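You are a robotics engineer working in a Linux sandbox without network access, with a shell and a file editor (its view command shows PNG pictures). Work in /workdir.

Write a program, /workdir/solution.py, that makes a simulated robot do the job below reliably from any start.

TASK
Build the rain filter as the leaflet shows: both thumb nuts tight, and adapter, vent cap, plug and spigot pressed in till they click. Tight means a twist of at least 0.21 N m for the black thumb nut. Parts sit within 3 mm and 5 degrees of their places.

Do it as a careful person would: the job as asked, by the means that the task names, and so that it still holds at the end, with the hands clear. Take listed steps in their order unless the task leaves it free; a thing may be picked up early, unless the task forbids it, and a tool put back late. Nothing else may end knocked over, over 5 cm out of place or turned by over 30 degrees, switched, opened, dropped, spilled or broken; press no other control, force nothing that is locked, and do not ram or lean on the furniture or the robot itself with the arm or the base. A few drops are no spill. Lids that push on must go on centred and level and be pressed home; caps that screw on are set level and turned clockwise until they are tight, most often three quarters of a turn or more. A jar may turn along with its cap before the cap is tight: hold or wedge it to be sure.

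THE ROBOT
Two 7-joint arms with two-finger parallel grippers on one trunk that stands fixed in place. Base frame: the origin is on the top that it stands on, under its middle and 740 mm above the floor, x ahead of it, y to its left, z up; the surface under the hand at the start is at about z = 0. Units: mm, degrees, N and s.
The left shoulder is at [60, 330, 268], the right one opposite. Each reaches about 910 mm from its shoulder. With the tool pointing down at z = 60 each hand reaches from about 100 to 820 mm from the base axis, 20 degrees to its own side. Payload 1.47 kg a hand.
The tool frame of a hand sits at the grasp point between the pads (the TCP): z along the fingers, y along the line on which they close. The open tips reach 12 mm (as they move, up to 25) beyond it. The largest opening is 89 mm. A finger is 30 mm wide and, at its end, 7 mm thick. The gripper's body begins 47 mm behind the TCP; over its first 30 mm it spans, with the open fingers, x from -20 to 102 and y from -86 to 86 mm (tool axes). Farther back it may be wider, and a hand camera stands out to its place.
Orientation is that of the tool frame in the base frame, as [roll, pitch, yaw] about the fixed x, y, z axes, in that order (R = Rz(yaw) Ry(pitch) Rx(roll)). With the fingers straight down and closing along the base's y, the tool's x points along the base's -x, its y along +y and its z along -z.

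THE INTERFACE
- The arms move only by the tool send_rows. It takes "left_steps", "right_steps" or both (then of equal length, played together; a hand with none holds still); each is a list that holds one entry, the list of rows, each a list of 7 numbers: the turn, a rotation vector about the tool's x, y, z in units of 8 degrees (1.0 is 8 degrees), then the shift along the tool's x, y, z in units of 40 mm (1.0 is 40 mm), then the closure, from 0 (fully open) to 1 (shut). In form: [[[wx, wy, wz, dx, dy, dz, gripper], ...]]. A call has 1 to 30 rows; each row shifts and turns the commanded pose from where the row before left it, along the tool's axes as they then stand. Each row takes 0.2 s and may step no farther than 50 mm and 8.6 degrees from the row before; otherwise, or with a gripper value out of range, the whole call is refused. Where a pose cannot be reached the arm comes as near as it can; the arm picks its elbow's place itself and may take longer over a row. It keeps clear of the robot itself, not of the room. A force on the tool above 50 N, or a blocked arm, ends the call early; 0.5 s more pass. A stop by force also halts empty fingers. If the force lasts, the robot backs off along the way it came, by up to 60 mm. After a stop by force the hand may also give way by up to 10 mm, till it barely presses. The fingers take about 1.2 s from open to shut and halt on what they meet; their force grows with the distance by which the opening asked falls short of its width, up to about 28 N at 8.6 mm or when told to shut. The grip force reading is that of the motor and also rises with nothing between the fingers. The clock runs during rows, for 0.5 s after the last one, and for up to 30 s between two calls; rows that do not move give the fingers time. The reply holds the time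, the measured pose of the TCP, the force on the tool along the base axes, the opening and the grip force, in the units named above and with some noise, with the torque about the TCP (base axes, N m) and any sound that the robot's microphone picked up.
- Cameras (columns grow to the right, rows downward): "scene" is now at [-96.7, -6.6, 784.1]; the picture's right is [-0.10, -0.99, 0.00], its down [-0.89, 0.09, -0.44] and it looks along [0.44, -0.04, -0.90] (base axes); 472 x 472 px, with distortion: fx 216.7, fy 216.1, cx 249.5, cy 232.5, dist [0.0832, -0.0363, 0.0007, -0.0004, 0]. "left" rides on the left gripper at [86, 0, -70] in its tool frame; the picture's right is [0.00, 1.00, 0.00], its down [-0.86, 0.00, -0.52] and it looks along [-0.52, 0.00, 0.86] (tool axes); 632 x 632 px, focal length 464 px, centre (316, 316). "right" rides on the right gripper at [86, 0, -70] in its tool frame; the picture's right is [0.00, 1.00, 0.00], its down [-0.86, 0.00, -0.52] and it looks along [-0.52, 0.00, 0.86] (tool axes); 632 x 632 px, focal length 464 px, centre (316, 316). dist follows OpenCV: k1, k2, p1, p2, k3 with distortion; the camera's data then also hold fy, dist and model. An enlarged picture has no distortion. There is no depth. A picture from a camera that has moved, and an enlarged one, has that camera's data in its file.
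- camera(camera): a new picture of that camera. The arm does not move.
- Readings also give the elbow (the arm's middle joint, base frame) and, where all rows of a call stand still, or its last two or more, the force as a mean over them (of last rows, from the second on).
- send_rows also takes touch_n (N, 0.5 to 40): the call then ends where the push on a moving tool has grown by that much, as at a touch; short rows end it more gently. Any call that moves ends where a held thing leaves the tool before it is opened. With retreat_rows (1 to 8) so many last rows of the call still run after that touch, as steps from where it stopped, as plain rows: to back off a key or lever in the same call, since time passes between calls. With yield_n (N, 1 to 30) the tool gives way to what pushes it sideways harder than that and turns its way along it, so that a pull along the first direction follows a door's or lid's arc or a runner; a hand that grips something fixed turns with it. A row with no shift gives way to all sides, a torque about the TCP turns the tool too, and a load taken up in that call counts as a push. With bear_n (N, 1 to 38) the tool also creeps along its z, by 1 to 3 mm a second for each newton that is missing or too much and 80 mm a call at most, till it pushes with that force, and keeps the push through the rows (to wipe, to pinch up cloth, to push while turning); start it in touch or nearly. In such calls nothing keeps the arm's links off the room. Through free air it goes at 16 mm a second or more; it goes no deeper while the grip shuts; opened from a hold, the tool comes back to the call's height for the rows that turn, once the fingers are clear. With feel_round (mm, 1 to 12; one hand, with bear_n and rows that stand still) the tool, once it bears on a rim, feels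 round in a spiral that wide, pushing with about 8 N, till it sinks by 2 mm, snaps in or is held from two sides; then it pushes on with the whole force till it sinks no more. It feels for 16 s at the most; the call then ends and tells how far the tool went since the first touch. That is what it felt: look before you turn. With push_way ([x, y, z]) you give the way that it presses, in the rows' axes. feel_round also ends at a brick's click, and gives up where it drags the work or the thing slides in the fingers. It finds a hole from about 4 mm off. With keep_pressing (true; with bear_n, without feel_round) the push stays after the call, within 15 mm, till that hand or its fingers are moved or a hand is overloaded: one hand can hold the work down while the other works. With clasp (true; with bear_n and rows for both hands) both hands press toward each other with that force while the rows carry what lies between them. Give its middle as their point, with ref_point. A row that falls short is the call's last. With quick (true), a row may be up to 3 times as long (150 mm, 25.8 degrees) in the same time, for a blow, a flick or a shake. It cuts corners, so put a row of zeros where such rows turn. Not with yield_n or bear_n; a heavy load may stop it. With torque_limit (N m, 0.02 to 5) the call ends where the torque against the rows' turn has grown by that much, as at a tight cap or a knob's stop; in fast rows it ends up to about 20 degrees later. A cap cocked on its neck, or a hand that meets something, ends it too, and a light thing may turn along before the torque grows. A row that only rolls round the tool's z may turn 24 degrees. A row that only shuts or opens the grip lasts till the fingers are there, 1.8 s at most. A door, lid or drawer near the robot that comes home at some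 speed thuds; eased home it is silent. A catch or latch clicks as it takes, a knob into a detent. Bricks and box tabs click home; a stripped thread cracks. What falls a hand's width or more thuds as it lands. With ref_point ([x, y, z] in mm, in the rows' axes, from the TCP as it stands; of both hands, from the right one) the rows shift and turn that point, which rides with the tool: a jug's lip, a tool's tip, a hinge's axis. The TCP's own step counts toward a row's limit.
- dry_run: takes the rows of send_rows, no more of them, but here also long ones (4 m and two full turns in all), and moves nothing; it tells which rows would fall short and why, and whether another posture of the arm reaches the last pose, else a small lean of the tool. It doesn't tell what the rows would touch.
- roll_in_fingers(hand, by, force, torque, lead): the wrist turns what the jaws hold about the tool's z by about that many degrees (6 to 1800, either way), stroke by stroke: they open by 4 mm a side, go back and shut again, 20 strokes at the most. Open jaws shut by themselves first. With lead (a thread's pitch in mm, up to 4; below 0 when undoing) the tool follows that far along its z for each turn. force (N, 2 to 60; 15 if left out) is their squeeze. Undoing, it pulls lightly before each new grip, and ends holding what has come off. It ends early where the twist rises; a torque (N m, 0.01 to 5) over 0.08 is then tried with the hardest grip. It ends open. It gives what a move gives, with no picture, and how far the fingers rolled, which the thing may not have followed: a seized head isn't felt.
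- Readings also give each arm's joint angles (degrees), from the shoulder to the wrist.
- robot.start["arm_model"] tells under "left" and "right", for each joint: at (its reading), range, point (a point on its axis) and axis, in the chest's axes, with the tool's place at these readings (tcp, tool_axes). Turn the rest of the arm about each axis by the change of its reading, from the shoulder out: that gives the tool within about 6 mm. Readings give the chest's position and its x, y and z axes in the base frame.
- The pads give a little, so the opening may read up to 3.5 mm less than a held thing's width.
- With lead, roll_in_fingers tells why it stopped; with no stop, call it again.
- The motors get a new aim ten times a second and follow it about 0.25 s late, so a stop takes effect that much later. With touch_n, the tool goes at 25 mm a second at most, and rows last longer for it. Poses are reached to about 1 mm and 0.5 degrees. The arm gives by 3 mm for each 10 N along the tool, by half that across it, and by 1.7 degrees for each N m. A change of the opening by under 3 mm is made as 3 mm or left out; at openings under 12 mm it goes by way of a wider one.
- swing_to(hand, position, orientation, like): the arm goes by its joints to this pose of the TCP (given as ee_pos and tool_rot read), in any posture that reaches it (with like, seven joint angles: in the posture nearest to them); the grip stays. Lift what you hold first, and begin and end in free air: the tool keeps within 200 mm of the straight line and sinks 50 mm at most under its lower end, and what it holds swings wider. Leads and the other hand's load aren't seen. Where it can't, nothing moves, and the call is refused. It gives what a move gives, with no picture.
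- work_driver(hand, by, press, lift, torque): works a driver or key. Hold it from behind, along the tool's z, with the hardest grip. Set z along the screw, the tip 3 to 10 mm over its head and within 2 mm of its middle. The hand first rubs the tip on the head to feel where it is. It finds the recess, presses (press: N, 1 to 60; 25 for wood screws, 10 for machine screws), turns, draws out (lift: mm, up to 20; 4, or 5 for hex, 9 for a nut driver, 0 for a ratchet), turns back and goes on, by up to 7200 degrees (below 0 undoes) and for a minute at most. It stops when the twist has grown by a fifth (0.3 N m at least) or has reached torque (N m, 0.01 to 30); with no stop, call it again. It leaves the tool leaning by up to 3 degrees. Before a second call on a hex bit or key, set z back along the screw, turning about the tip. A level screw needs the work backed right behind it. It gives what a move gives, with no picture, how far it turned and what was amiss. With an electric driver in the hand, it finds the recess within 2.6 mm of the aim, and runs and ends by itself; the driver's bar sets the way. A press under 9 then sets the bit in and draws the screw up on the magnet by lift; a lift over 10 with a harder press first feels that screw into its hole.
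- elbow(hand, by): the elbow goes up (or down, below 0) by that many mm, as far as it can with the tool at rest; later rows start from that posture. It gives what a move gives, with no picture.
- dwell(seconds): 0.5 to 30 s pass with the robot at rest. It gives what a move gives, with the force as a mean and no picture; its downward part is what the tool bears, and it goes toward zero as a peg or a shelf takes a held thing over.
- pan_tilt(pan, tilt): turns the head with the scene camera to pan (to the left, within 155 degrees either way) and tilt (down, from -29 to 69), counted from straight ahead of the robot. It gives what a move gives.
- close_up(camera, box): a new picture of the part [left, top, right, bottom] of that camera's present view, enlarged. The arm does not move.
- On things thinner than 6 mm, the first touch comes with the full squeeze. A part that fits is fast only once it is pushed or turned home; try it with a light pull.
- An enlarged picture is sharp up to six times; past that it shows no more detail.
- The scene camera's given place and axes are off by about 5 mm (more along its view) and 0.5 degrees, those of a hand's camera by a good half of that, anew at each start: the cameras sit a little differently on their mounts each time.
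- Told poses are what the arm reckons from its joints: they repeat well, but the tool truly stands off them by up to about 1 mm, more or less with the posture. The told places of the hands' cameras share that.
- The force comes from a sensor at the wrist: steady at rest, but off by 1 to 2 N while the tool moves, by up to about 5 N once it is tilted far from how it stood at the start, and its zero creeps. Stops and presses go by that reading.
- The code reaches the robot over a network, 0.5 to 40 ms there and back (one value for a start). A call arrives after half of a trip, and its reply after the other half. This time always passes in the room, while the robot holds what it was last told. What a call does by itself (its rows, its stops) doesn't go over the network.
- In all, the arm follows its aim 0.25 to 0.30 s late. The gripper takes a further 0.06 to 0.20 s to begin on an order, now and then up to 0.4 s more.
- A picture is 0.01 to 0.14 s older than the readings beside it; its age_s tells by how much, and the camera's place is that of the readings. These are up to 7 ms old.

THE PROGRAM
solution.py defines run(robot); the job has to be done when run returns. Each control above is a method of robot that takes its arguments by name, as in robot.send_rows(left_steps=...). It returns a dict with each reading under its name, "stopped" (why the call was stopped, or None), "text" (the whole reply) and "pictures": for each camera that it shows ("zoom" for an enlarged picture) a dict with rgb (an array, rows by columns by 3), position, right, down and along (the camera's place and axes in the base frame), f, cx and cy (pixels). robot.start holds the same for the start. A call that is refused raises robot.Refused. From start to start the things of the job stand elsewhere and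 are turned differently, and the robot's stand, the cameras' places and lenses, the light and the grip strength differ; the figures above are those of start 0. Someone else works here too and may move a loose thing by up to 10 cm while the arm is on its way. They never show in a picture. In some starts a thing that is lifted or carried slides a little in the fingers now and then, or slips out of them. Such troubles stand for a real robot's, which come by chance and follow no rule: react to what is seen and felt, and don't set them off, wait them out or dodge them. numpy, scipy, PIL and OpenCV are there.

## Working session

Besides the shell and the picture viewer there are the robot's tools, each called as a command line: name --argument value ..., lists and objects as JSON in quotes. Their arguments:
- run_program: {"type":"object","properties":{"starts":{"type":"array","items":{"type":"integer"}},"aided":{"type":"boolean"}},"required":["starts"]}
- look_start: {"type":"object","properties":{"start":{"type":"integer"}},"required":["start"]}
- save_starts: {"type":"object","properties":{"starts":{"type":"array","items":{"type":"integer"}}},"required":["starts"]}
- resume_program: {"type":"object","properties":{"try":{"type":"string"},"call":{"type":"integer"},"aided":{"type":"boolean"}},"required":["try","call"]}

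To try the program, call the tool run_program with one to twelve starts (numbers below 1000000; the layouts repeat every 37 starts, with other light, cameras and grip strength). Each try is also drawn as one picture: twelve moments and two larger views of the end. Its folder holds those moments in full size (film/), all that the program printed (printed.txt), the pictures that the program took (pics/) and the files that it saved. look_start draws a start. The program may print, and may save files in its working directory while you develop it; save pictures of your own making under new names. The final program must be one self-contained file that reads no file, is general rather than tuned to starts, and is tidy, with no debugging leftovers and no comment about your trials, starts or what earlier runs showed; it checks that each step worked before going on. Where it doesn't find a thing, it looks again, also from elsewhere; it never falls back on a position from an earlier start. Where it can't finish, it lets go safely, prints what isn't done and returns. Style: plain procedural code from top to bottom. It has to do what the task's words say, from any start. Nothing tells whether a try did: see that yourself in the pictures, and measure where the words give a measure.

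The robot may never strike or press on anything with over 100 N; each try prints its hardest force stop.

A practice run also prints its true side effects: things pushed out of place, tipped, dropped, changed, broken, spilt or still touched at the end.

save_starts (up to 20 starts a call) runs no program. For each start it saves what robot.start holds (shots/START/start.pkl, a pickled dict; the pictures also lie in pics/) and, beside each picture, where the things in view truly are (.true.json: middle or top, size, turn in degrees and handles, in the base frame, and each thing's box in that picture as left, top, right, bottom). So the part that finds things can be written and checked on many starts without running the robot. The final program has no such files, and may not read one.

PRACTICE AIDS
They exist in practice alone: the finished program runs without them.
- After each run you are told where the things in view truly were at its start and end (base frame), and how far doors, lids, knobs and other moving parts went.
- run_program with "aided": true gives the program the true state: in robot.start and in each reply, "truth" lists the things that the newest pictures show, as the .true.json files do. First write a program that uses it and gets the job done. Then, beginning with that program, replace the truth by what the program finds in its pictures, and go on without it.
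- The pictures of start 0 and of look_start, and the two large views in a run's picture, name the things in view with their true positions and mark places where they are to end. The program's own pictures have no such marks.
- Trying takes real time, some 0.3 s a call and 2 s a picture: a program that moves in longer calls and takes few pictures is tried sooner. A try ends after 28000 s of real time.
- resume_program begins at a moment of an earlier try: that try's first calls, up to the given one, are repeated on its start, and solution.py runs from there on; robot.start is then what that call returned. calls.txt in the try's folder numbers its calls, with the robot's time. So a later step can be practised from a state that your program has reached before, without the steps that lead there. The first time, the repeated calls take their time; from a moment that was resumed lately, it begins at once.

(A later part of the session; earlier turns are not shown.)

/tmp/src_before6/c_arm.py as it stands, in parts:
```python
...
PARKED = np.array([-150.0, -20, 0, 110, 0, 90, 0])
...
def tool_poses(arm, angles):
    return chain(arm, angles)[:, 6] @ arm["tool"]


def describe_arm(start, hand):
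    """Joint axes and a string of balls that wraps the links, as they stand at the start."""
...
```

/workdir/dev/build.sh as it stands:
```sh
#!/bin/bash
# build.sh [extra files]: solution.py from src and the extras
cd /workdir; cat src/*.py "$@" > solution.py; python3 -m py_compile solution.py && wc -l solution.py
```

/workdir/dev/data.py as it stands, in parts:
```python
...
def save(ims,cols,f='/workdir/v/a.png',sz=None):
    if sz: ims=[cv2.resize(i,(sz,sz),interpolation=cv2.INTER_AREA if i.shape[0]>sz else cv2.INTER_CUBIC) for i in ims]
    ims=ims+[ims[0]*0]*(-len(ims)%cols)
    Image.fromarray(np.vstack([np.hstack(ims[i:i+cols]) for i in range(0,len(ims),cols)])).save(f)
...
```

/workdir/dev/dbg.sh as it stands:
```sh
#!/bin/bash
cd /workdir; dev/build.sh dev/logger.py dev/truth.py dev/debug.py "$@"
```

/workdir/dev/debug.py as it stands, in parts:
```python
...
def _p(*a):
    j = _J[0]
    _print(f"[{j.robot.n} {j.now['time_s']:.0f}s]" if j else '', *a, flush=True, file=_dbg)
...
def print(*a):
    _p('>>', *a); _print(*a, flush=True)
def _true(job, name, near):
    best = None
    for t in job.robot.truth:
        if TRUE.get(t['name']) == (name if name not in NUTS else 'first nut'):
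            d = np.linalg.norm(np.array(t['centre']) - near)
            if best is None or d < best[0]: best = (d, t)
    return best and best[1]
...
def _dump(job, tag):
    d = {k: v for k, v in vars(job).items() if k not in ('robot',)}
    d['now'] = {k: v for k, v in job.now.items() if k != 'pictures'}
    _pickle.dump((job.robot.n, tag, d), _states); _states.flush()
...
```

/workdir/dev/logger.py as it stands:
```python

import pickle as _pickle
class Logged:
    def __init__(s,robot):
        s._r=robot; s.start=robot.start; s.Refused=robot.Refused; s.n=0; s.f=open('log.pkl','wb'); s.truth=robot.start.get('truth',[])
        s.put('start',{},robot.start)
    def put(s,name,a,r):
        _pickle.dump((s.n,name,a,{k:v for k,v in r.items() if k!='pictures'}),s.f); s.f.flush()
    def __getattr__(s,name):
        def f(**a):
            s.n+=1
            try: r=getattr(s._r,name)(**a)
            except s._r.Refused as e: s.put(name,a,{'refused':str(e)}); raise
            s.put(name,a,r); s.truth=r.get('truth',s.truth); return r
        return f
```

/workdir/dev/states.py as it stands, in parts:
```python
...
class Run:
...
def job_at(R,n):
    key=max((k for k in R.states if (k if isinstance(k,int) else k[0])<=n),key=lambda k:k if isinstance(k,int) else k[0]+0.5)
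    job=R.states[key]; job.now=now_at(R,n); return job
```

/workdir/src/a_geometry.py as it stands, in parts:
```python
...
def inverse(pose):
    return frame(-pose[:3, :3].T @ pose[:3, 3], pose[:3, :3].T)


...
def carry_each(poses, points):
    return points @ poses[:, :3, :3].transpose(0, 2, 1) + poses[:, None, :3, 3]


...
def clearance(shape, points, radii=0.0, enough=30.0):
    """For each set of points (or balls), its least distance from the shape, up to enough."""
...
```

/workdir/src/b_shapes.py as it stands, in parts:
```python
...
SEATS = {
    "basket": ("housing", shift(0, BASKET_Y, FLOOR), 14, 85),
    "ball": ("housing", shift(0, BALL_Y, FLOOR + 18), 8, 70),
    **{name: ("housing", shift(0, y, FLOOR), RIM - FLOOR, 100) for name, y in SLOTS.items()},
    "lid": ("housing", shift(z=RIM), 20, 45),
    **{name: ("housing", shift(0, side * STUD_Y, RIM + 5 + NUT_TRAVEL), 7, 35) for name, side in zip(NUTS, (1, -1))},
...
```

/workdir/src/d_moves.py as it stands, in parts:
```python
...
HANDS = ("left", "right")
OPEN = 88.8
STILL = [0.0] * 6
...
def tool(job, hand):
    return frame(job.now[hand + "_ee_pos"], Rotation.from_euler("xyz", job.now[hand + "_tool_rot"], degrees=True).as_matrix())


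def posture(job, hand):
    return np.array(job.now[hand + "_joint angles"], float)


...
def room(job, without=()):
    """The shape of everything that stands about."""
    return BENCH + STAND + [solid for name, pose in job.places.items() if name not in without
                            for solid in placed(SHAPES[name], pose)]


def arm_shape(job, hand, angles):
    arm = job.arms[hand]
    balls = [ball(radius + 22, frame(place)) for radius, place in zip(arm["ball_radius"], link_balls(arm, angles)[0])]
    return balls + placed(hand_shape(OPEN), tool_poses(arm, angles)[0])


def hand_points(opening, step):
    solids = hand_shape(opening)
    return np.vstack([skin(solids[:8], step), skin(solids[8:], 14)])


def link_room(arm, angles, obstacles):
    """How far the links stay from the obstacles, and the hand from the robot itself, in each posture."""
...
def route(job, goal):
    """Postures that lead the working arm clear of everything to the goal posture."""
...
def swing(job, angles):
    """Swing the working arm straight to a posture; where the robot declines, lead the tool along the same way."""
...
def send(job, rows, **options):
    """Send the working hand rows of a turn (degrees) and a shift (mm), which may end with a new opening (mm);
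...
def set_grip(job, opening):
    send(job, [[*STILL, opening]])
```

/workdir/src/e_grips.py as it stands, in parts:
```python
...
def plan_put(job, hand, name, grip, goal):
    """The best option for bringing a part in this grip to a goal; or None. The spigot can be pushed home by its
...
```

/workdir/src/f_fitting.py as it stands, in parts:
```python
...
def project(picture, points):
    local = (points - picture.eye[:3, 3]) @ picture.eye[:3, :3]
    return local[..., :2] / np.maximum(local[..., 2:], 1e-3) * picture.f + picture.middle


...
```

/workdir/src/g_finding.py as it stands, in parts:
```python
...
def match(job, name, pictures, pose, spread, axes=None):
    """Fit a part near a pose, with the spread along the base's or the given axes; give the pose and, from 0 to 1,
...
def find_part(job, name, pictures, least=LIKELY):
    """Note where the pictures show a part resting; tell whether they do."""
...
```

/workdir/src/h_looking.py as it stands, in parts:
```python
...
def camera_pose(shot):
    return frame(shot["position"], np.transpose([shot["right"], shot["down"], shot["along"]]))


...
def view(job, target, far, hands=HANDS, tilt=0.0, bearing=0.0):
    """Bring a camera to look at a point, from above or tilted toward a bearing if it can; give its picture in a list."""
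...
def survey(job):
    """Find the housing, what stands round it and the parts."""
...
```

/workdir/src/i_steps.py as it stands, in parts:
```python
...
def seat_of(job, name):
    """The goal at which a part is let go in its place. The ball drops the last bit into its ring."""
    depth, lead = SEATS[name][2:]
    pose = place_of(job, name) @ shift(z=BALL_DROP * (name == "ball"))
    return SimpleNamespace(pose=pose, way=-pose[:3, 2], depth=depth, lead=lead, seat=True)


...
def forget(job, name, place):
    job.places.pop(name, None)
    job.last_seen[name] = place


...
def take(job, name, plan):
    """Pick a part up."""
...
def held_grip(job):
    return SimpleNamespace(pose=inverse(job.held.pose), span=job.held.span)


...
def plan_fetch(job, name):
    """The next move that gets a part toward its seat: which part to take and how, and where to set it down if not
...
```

View /workdir/v/a.png

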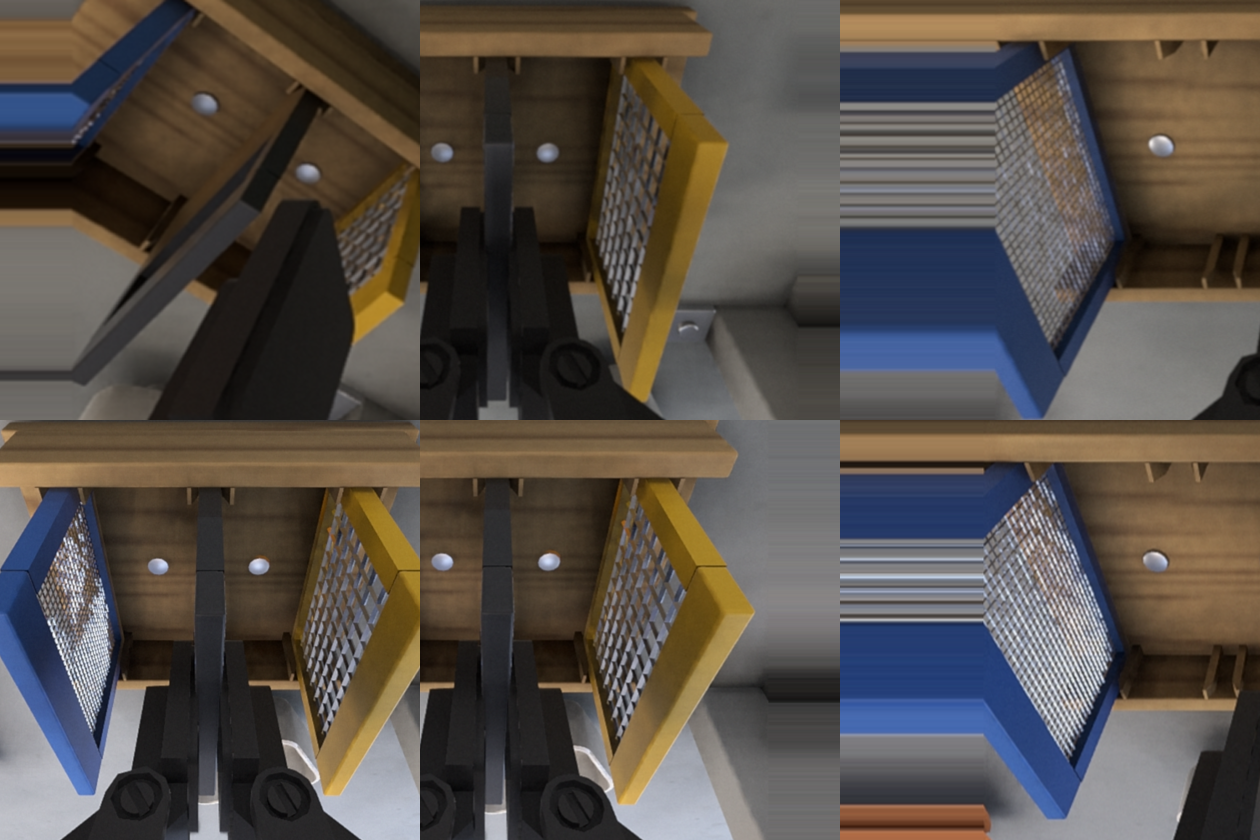

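View /workdir/v/leaflet.png

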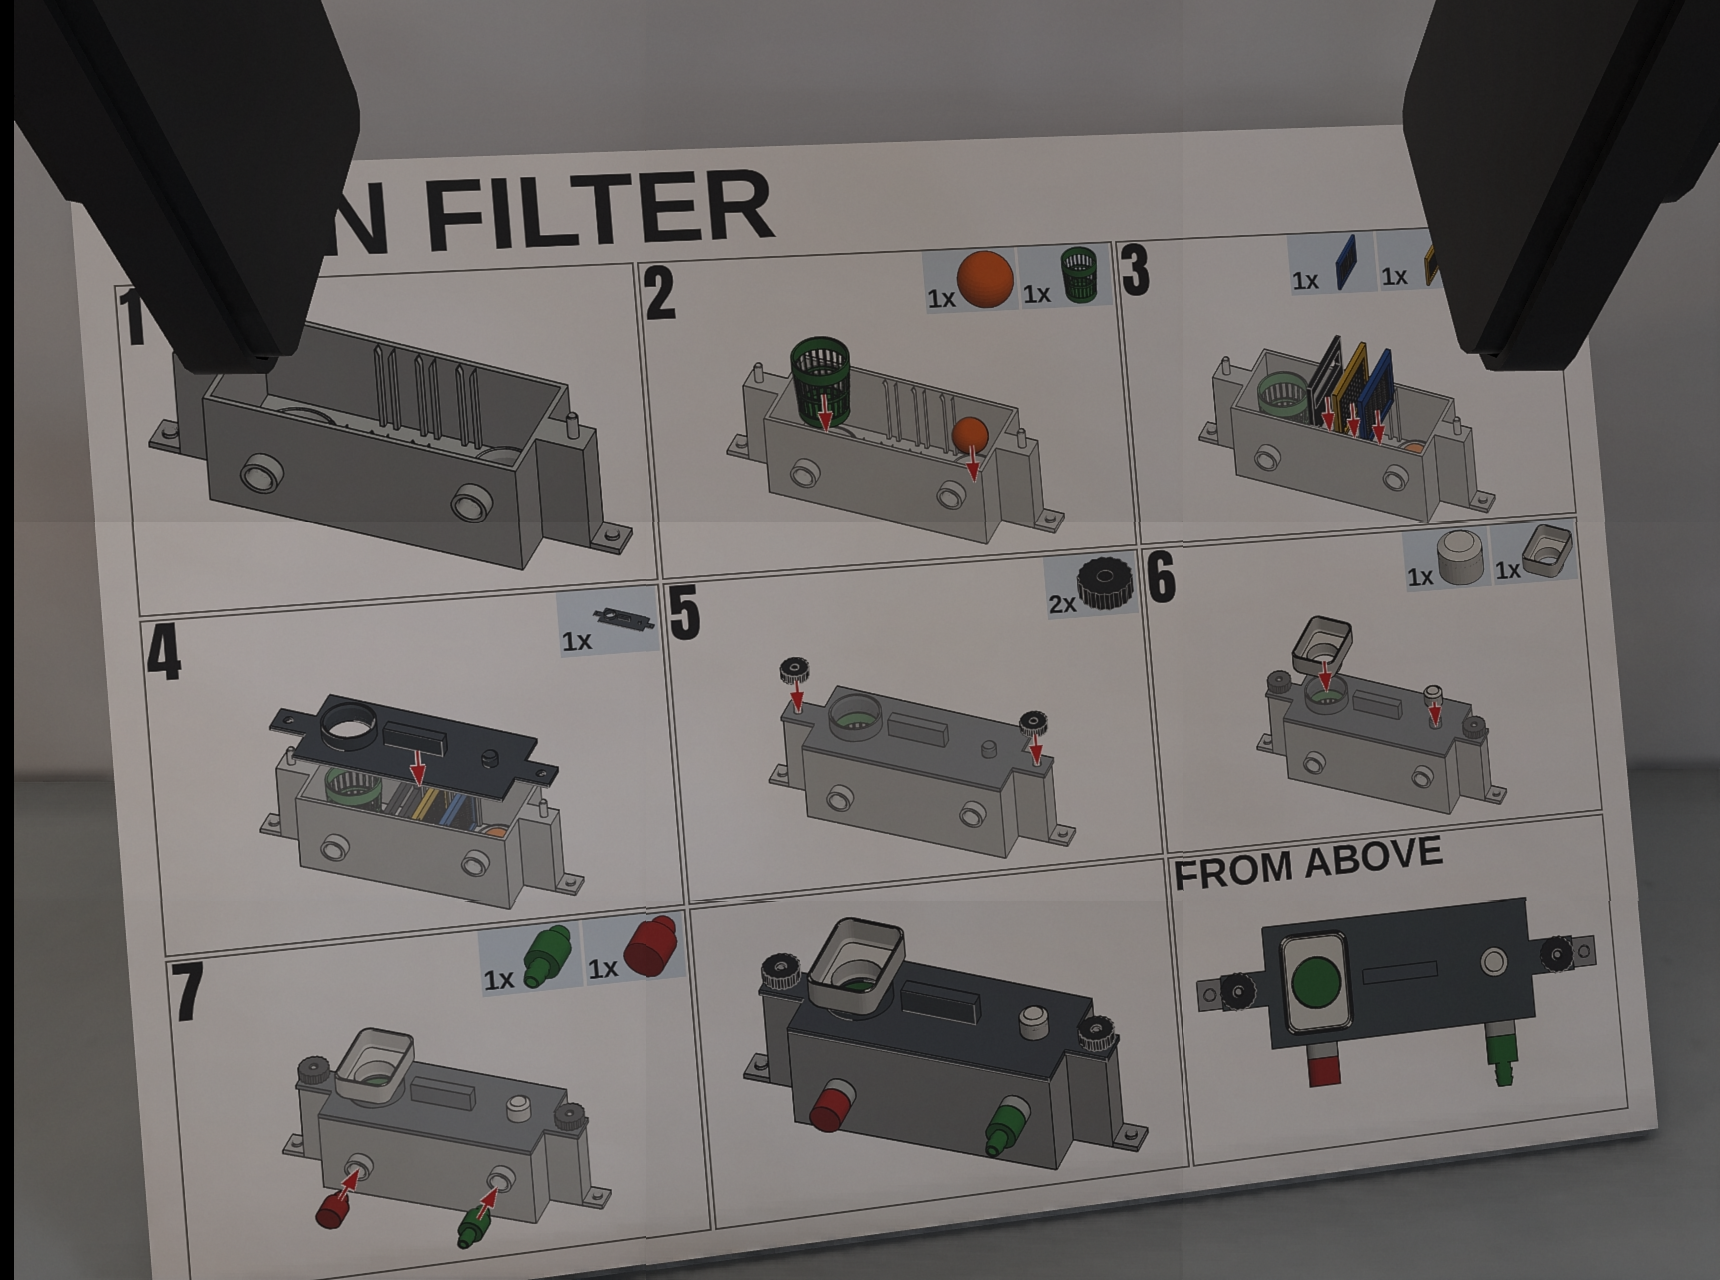

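```bash
cd /workdir && cat > dev/exp_drop.py <<'E'

# practice only: take parts, let each fall on its way to the seat, look at where it lies
_DROP_PARTS = ['basket', 'ball', 'weir plate', 'coarse screen', 'fine screen', 'first nut', 'second nut', 'adapter', 'vent cap']
def _run(robot):
    start = robot.start
    job = SimpleNamespace(robot=robot, now=start, arms={hand: describe_arm(start, hand) for hand in HANDS}, working="right",
                          openings=dict.fromkeys(HANDS, OPEN), mounts={}, calibrated=set(), places={}, held=None, seated=[],
                          chance=np.random.default_rng(0), clicked=False, way_back=None, tried=None, failures=[], last_seen={}, misses={name: [] for name in SEATS})
    for hand in HANDS:
        job.mounts[hand] = inverse(tool(job, hand)) @ camera_pose(start["pictures"][hand])
    survey(job)
    rng = np.random.default_rng(int(abs(start['left_ee_pos'][0]) * 1000))
    for name in _DROP_PARTS:
        try:
            _p('== MOUNT', name); _dump(job, name)
            part, plan, better = plan_fetch(job, name)
            take(job, part, plan)
            option = plan_put(job, job.working, name, held_grip(job), seat_of(job, name))
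            a, b = posture(job, job.working), option.lifted
            stops = route(job, b); u = rng.uniform(0, 0.8) * (len(stops) - 1); k = int(u)
            for s in list(stops[1:k + 1]) + [stops[k] + (u - k) * (stops[k + 1] - stops[k])]: swing(job, s)
            at = tool(job, job.working) @ job.held.pose
            set_grip(job, job.held.span + 12); forget(job, name, at[:3, 3]); job.held = None
            send(job, [STILL] * 10)
            pics = view(job, at[:3, 3] * (1, 1, 0), 330) + view(job, at[:3, 3] * (1, 1, 0), 330, tilt=30, bearing=180)
            t = _true(job, name, at[:3, 3])
            _p('DROP', name, 'from', at[:3, 3], 'to', t and (t['centre'], t['tilt'], t['yaw']))
            find_part(job, name, pics, 0.35)
        except Exception as e:
            _p('failed', name, repr(e)); job.held = None
E
dev/dbg.sh dev/exp_drop.py
```

```text
1901 solution.py
```

run_program --starts '[41,43,46,48]' --aided true

```text
start 41: the program ran to its end; ended at 502 s after 315 calls; force stops 0; side effects: none; picture: runs/025_start41/film.png
truly, at the start (base frame, mm): weir plate middle [365.0, 300.0, 44.0], turned -90.0 degrees; coarse screen middle [365.0, 258.0, 44.0], turned -90.0 degrees; fine screen middle [365.0, 342.0, 44.0], turned -90.0 degrees; leaf basket middle [259.0, 266.0, 36.0], turned -168.0 degrees; float ball middle [186.0, -332.0, 18.0], turned -27.0 degrees; filter lid middle [390.0, 40.0, 64.0], turned -90.0 degrees; black thumb nut middle [133.0, -148.0, 8.0], turned -55.0 degrees; black thumb nut middle [196.0, -128.0, 8.0], turned 40.0 degrees; downspout adapter middle [36.0, 151.0, 22.0], turned 55.0 degrees; vent cap middle [449.0, -109.0, 10.0], turned 25.0 degrees; drain plug middle [267.0, -215.0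, 21.0], turned -113.0 degrees; hose spigot middle [342.0, -216.0, 21.0], turned -75.0 degrees; filter leaflet middle [611.0, -28.0, 133.0], turned -90.0 degrees; folded crew t-shirt middle [358.0, 588.0, 29.0], turned -89.0 degrees; folded crew t-shirt middle [365.0, 591.0, 9.0], turned -91.0 degrees
truly, at the end (base frame, mm):

start 43: the program ran to its end; ended at 315 s after 213 calls; force stops 0; side effects: none; picture: runs/025_start43/film.png
truly, at the start (base frame, mm): weir plate middle [365.0, 100.0, 44.0], turned -90.0 degrees; coarse screen middle [365.0, 58.0, 44.0], turned -90.0 degrees; fine screen middle [365.0, 142.0, 44.0], turned -90.0 degrees; leaf basket middle [259.0, 71.0, 36.0], turned 92.0 degrees; float ball middle [438.0, -359.0, 18.0], turned 44.0 degrees; filter lid middle [390.0, -160.0, 64.0], turned -90.0 degrees; black thumb nut middle [121.0, -101.0, 8.0], turned 7.0 degrees; black thumb nut middle [151.0, -216.0, 8.0], turned 32.0 degrees; downspout adapter middle [137.0, 125.0, 22.0], turned -81.0 degrees; drain plug middle [256.0, -419.0, 21.0], turned -89.0 degrees; hose spigot middle [233.0, -464.0, 25.0], turned -90.0 degrees; filter leaflet middle [619.0, -277.0, 133.0], turned -89.0 degrees; cracked roller middle [245.0, -650.0, 20.0], turned -90.0 degrees
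truly, at the end (base frame, mm): weir plate middle [366.0, 100.0, 44.0], turned -90.0 degrees; coarse screen middle [393.0, 16.0, 36.0], turned 72.0 degrees; fine screen middle [489.0, -35.0, 3.0], turned 157.0 degrees; leaf basket middle [327.0, -17.0, 36.0], turned 74.0 degrees; float ball middle [391.0, -303.0, 73.0], turned 68.0 degrees; filter lid middle [390.0, -160.0, 64.0], turned -90.0 degrees; black thumb nut middle [146.0, -93.0, 8.0], turned 6.0 degrees; black thumb nut middle [151.0, -216.0, 8.0], turned 32.0 degrees; downspout adapter middle [137.0, 125.0, 22.0], turned -81.0 degrees; vent cap middle [107.0, -543.0, 10.0], turned -32.0 degrees; drain plug middle [256.0, -419.0, 21.0], turned -89.0 degrees; hose spigot middle [233.0, -464.0, 25.0], turned -90.0 degrees

start 46: the program ran to its end; ended at 461 s after 280 calls; force stops 0; side effects: none; picture: runs/025_start46/film.png
truly, at the start (base frame, mm): weir plate middle [365.0, 300.0, 44.0], turned -90.0 degrees; coarse screen middle [365.0, 258.0, 44.0], turned -90.0 degrees; fine screen middle [365.0, 342.0, 44.0], turned -90.0 degrees; leaf basket middle [152.0, 150.0, 36.0], turned -57.0 degrees; float ball middle [170.0, 50.0, 18.0], turned 65.0 degrees; filter lid middle [390.0, 40.0, 64.0], turned -90.0 degrees; black thumb nut middle [356.0, -349.0, 8.0], turned 82.0 degrees; black thumb nut middle [438.0, -321.0, 8.0], turned 98.0 degrees; downspout adapter middle [479.0, 346.0, 22.0], turned -2.0 degrees; vent cap middle [346.0, -92.0, 10.0], turned 62.0 degrees; drain plug middle [297.0, -215.0, 21.0], turned -73.0 degrees; hose spigot middle [233.0, -264.0, 25.0], turned -90.0 degrees; filter leaflet middle [593.0, 37.0, 133.0], turned -96.0 degrees
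truly, at the end (base frame, mm):

start 48: the program ran to its end; ended at 454 s after 280 calls; force stops 0; side effects: none; picture: runs/025_start48/film.png
truly, at the start (base frame, mm): weir plate middle [365.0, 400.0, 44.0], turned -90.0 degrees; coarse screen middle [365.0, 358.0, 44.0], turned -90.0 degrees; fine screen middle [365.0, 442.0, 44.0], turned -90.0 degrees; leaf basket middle [462.0, 411.0, 36.0], turned -178.0 degrees; float ball middle [442.0, -149.0, 18.0], turned -174.0 degrees; filter lid middle [390.0, 140.0, 64.0], turned -90.0 degrees; black thumb nut middle [132.0, 61.0, 8.0], turned 158.0 degrees; black thumb nut middle [354.0, -68.0, 16.0], turned 1.0 degrees; downspout adapter middle [482.0, 300.0, 22.0], turned 72.0 degrees; vent cap middle [144.0, -169.0, 10.0], turned 147.0 degrees; drain plug middle [302.0, -116.0, 21.0], turned -91.0 degrees; hose spigot middle [233.0, -164.0, 25.0], turned -90.0 degrees; folded crew t-shirt middle [359.0, 688.0, 29.0], turned -89.0 degrees; folded crew t-shirt middle [366.0, 691.0, 9.0], turned -91.0 degrees; filter leaflet middle [646.0, 147.0, 133.0], turned -89.0 degrees
truly, at the end (base frame, mm): weir plate middle [385.0, 338.0, 22.0], turned -93.0 degrees; coarse screen middle [498.0, 215.0, 36.0], turned -92.0 degrees; fine screen middle [398.0, 276.0, 7.0], turned -90.0 degrees; float ball middle [399.0, -102.0, 26.0], turned 174.0 degrees; filter lid middle [390.0, 137.0, 64.0], turned -91.0 degrees; black thumb nut middle [188.0, -50.0, 15.0], turned -27.0 degrees; black thumb nut middle [349.0, 224.0, 63.0], turned 138.0 degrees; downspout adapter middle [486.0, 297.0, 22.0], turned -150.0 degrees; vent cap middle [252.0, -84.0, 21.0], turned 167.0 degrees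; drain plug middle [302.0, -116.0, 21.0], turned -91.0 degrees; hose spigot middle [233.0, -164.0, 25.0], turned -90.0 degrees; cracked roller middle [245.0, -350.0, 20.0], turned -90.0 degrees
```

```bash
cd /workdir; for k in 41 43 46 48; do echo == $k; grep -A1 -E "DROP|failed" runs/025_start$k/debug.txt | grep -vE "MOUNT|^--" | cut -c1-150; done
cat > dev/t40.py <<'E'
exec(open('/workdir/dev/states.py').read())
import re
ims=[]
for run in sorted(glob.glob('/workdir/runs/025*')):
  run=os.path.basename(run); R=Run(run)
  for l in open(f'/workdir/runs/{run}/debug.txt'):
    m=re.match(r'\[(\d+) \d+s\] DROP (weir plate|coarse screen|fine screen) .* to \(\[(.*?)\]',l)
    if m:
        c=np.array(eval(m[3])); n=[k for k in R.states if isinstance(k,int) and k<=int(m[1])][-2]; job,p=R.at(n)
        u,v=project(p,c); s=int(80*p.f/np.linalg.norm(p.eye[:3,3]-c))
        ims.append(cv2.resize(cv2.getRectSubPix(p.shot['rgb'],(2*s,2*s),(float(u),float(v))),(360,360),interpolation=cv2.INTER_CUBIC))
save(ims,4)
E
OMP_NUM_THREADS=1 python3 dev/t40.py
```

```text
== 41
[93 134s] DROP basket from [264.9 201.5 174.5] to ([144.0, 392.0, 27.0], 86, 7.0)
[93 134s]   find basket n=2 0.00 1.8s NONE
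[116 166s] DROP ball from [259.6 -41.7 190.7] to ([260.0, -40.0, 38.0], 31, 45.0)
[116 166s]   find ball n=2 0.68 0.1s at [258.9 -40.2  38. ] err [-1.1 -0.2  0. ] tilt 0/31
[148 214s] DROP weir plate from [357.6 215.4 135.9] to ([358.0, 206.0, 32.0], 30, -79.0)
[148 214s]   find weir plate n=2 0.00 7.9s NONE
[175 258s] DROP coarse screen from [340.4 145.  131.7] to ([401.0, 147.0, 99.0], 90, -90.0)
[175 258s]   find coarse screen n=2 0.00 7.3s NONE
[204 304s] DROP fine screen from [356.3 145.2 135.4] to ([371.0, 146.0, 91.0], 0, -90.0)
[204 304s]   find fine screen n=2 0.00 4.4s NONE
[228 336s] DROP first nut from [ 195.9 -127.8   96.5] to ([180.0, -167.0, 8.0], 180, -39.0)
[228 336s]   find first nut n=2 0.50 0.7s at [ 179.7 -166.6    8. ] err [-0.3  0.4 -0. ] tilt 180/180
[253 368s] DROP second nut from [ 146.9 -144.9   77. ] to None
[253 368s]   find second nut n=2 0.45 8.8s at [ 228.2 -140.1    8. ]
[283 424s] DROP adapter from [292.2  28.6 241.1] to None
[283 424s]   find adapter n=2 0.00 32.0s NONE
[315 502s] DROP vent cap from [412.7 -69.1  86.3] to None
[315 502s]   find vent cap n=2 0.45 8.4s at [283.    8.7  35.1]
== 43
[90 133s] DROP basket from [268.9 -19.9 178.4] to ([328.0, -16.0, 36.0], 0, 75.0)
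[90 133s]   find basket n=2 0.60 0.5s at [328.  -15.6  36.1] err [-0.   0.4  0.1] tilt 0/0
[114 164s] DROP ball from [ 388.4 -290.8  128. ] to ([390.0, -303.0, 73.0], 44, 67.0)
[114 164s]   find ball n=2 0.00 0.8s NONE
[144 210s] DROP weir plate from [365.7  98.3  78.9] to ([366.0, 100.0, 44.0], 0, -90.0)
[144 210s]   find weir plate n=2 0.65 0.4s at [365.4  98.8  44. ] err [-0.6 -1.2 -0. ] tilt 0/0
[169 241s] DROP coarse screen from [338.5 -47.4 131.5] to ([394.0, 16.0, 36.0], 136, 73.0)
[169 241s]   find coarse screen n=2 0.00 9.7s NONE
[192 278s] DROP fine screen from [338.1 -83.3 170.9] to ([489.0, -35.0, 3.0], 90, 157.0)
[192 278s]   find fine screen n=2 0.50 1.3s at [488.6 -36.7   3. ] err [-0.4 -1.7  0. ] tilt 90/90
[212 305s] DROP first nut from [144.7 -95.1  91.7] to ([146.0, -93.0, 8.0], 0, 6.0)
[212 305s]   find first nut n=2 0.43 7.5s at [143.9 -93.    8. ] err [-2.1  0.  -0. ] tilt 0/0
[213 315s] failed second nut Trouble('no free way for the left arm')
[213 315s] failed adapter Trouble('no free way for the left arm')
[213 315s] failed vent cap Trouble('no free way for the left arm')
[213 315s] END
== 46
[96 143s] DROP basket from [152.  150.9 126.2] to ([88.0, 118.0, 27.0], 86, -20.0)
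[96 143s]   find basket n=2 0.00 9.9s NONE
[100 157s] failed ball Trouble('it lies otherwise than it seemed to')
[133 207s] DROP weir plate from [310.5 118.4 147.8] to ([312.0, 197.0, 25.0], 75, 128.0)
[133 207s]   find weir plate n=2 0.00 6.0s NONE
[159 248s] DROP coarse screen from [322.6 110.9 131.2] to ([339.0, 54.0, 43.0], 90, 177.0)
[159 248s]   find coarse screen n=2 0.00 6.2s NONE
[180 285s] DROP fine screen from [372.6 205.6 124.3] to ([385.0, 217.0, 36.0], 43, -98.0)
[180 285s]   find fine screen n=2 0.00 6.8s NONE
[212 336s] DROP first nut from [434.4 -38.  181.1] to ([427.0, -31.0, 63.0], 0, 141.0)
[212 336s]   find first nut n=2 0.00 7.3s NONE
[235 371s] DROP second nut from [ 358.4 -320.    77.4] to ([356.0, -335.0, 8.0], 0, 81.0)
[235 371s]   find second nut n=2 0.72 0.4s at [ 355.8 -335.6    8. ] err [-0.2 -0.6 -0. ] tilt 0/0
[259 408s] DROP adapter from [471.6 289.3  91.4] to None
[259 408s]   find adapter n=2 0.31 23.6s at [369.4 213.4  34. ]
[280 461s] DROP vent cap from [361.5 -75.2  95.7] to None
[280 461s]   find vent cap n=2 0.78 3.8s at [472.1 -95.    9.5]
== 48
[88 129s] DROP basket from [326.8 237.  137.6] to ([397.0, 224.0, 95.0], 61, -147.0)
[88 129s]   find basket n=2 0.00 11.5s NONE
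[111 170s] DROP ball from [ 396.4 -102.   122.3] to ([399.0, -102.0, 26.0], 9, 174.0)
[111 170s]   find ball n=2 0.78 0.2s at [ 396.1 -101.6   25.9] err [-2.9  0.4 -0.1] tilt 0/9
[136 201s] DROP weir plate from [358.3 326.3 116.2] to ([382.0, 324.0, 22.0], 56, -92.0)
[136 201s]   find weir plate n=2 0.00 7.3s NONE
[163 245s] DROP coarse screen from [328.8 214.5 132.2] to ([498.0, 215.0, 36.0], 180, -92.0)
[163 245s]   find coarse screen n=2 0.00 7.7s NONE
[184 280s] DROP fine screen from [377.  308.6 116.4] to ([395.0, 309.0, 18.0], 63, -100.0)
[184 280s]   find fine screen n=2 0.00 7.9s NONE
[206 320s] DROP first nut from [322.7 225.8 173.3] to ([349.0, 225.0, 63.0], 180, 138.0)
[206 320s]   find first nut n=2 0.00 5.4s NONE
[228 355s] DROP second nut from [132.2  59.6  72.5] to ([188.0, -50.0, 15.0], 90, -27.0)
[228 355s]   find second nut n=2 0.31 6.6s at [187.5 -47.8  19.1] err [-0.5  2.2  4.1] tilt 90/90
[253 392s] DROP adapter from [464.9 278.8  89.6] to ([486.0, 297.0, 22.0], 0, -150.0)
[253 392s]   find adapter n=2 0.00 32.4s NONE
[280 454s] DROP vent cap from [330.4 -34.4  86.5] to ([252.0, -84.0, 21.0], 16, 167.0)
[280 454s]   find vent cap n=2 0.81 0.6s at [250.6 -82.1  20.2] err [-1.4  1.9 -0.8] tilt 16/16
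```

View /workdir/v/a.png

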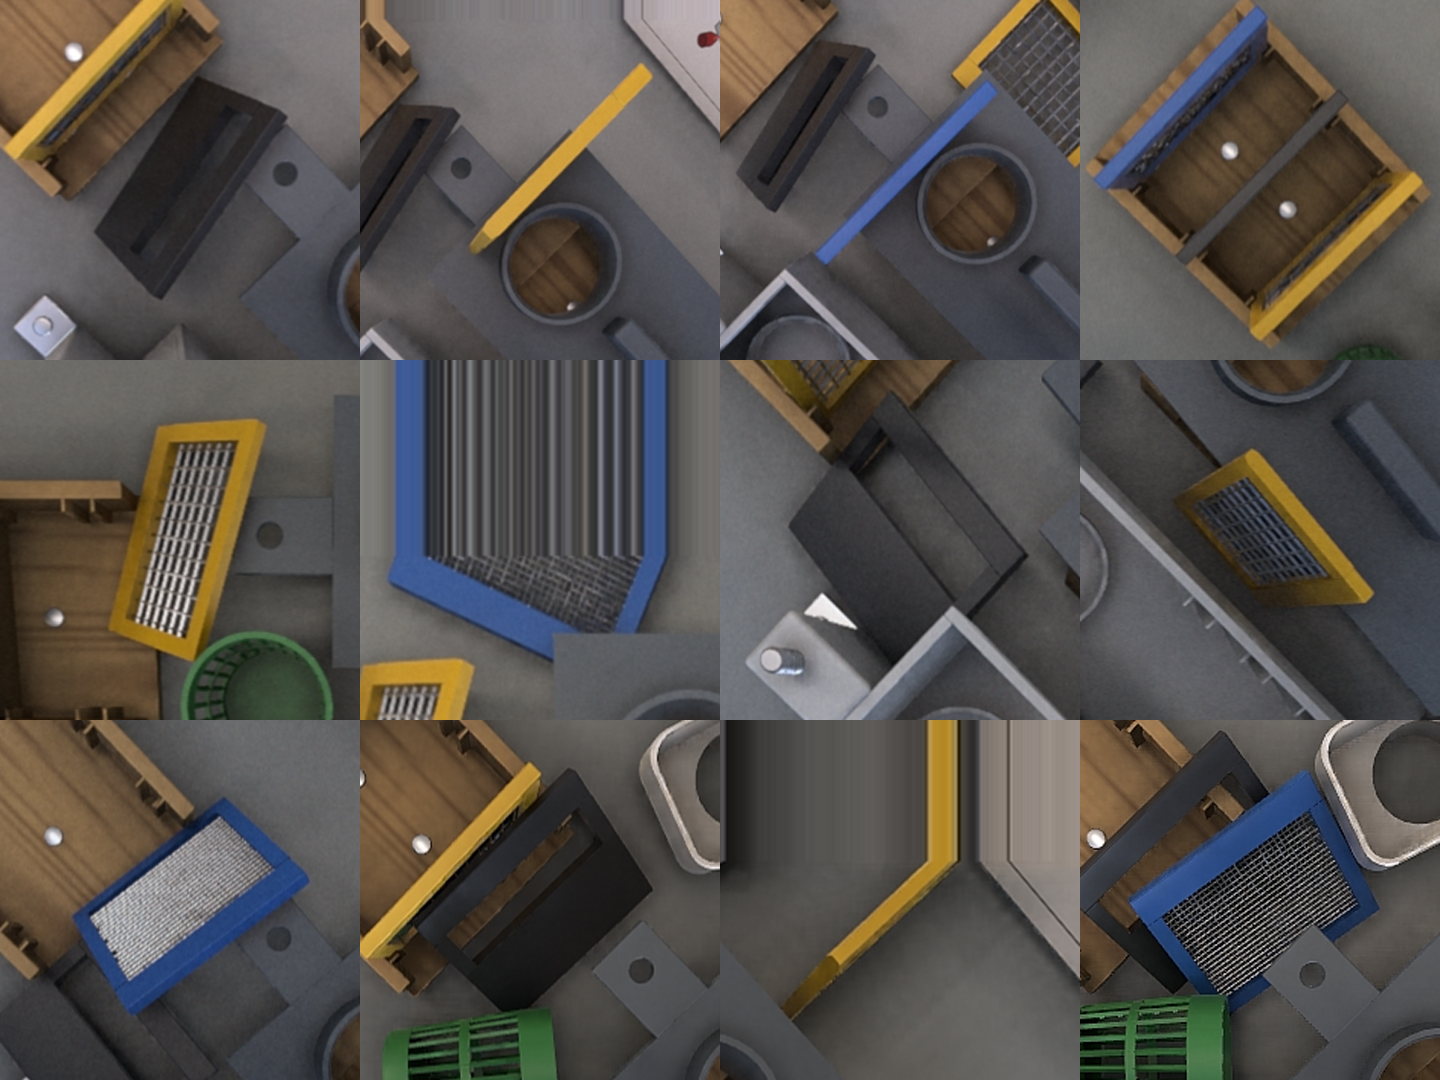

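```bash
cd /workdir && cat > dev/t50.py <<'E'
exec(open('/workdir/dev/states.py').read())
R=Run('025_start43'); job=job_at(R,213); print(job.working,[posture(job,h) for h in HANDS],[tool(job,h)[:3,3] for h in HANDS])
job.working='left'; arm=job.arms['left']
ob=room(job)+arm_shape(job,'right',posture(job,'right')); a=posture(job,'left')[None]
print(link_room(arm,a,ob),clearance(ob,carry_each(tool_poses(arm,a),hand_points(OPEN,10))))
t=time.time()
try: print(route(job,PARKED))
except Trouble as e: print(e,time.time()-t)
E
OMP_NUM_THREADS=1 python3 dev/t50.py; python3 dev/calls.py 025_start43 205 213 | cut -c1-260; tail -12 runs/025_start43/debug.txt
```

```text
left [array([  96.1,   12. ,    0.1,  101.9,  -12.5,   82.8, -121.5]), array([-144.7,  -20.2,   -4.1,  110.1,   -1.3,   89.9,    1.4])] [array([  60.8, -133.6,  222.7]), array([-257.7, -514.4,  391.8])]
[15.9] [30.]
no free way for the left arm 0.9291319847106934
205 295 l 10r [0. 0. 0.] [0. 0. 0.] g41  | [144.7 -95.  119.9] F [-0.4  0.1 -0. ] T [0.0, -0.07, -0.02] w 41.5 0.1  
206 298 l swing_to  | [182.7 -56.6 234.7] F [-0.8 -0.7  0.1] T [0.1, -0.11, -0.01] w 41.5 0.1  
207 300 l 1r [0. 0. 0.] [0. 0. 0.] g89  | [182.7 -56.7 234.6] F [-0.8 -0.6 -0.1] T [0.07, -0.14, 0.0] w 88.3 0.1  
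208 camera
209 303 l swing_to  | [205.8  -4.4 284.6] F [ 0.6  1.4 -1.4] T [0.06, -0.1, -0.1] w 88.3 0.1  
210 304 l swing_to  | [  60.8 -133.9  222.8] F [ 0.4  0.7 -0.3] T [-0.08, 0.03, -0.01] w 88.3 0.1  
211 305 l 1r [0. 0. 0.] [0. 0. 0.] g89  | [  60.7 -133.6  222.7] F [ 0.1  0.5 -0.5] T [-0.02, -0.03, -0.02] w 88.3 0.1  
212 camera
213 315 l 1r [0. 0. 0.] [0. 0. 0.] g51  | [  60.8 -133.6  222.7] F [ 0.   0.4 -0.5] T [-0.03, 0.01, -0.02] w 51.1 0.1  
[212 305s]   plan second nut left lean 12 span 29.4 open 51 cost 5.9 staged False 1.3s
[213 315s]   !! take: no free way for the left arm
[213 315s] failed second nut Trouble('no free way for the left arm')
[213 315s] == MOUNT adapter
[213 315s]   plan adapter right lean 0 span 57.8 open 80 cost 3.3 staged False 0.2s
[213 315s]   !! take: no free way for the left arm
[213 315s] failed adapter Trouble('no free way for the left arm')
[213 315s] == MOUNT vent cap
[213 315s]   plan vent cap right lean -12 span 24 open 46 cost 6.7 staged False 2.7s
[213 315s]   !! take: no free way for the left arm
[213 315s] failed vent cap Trouble('no free way for the left arm')
[213 315s] END
```

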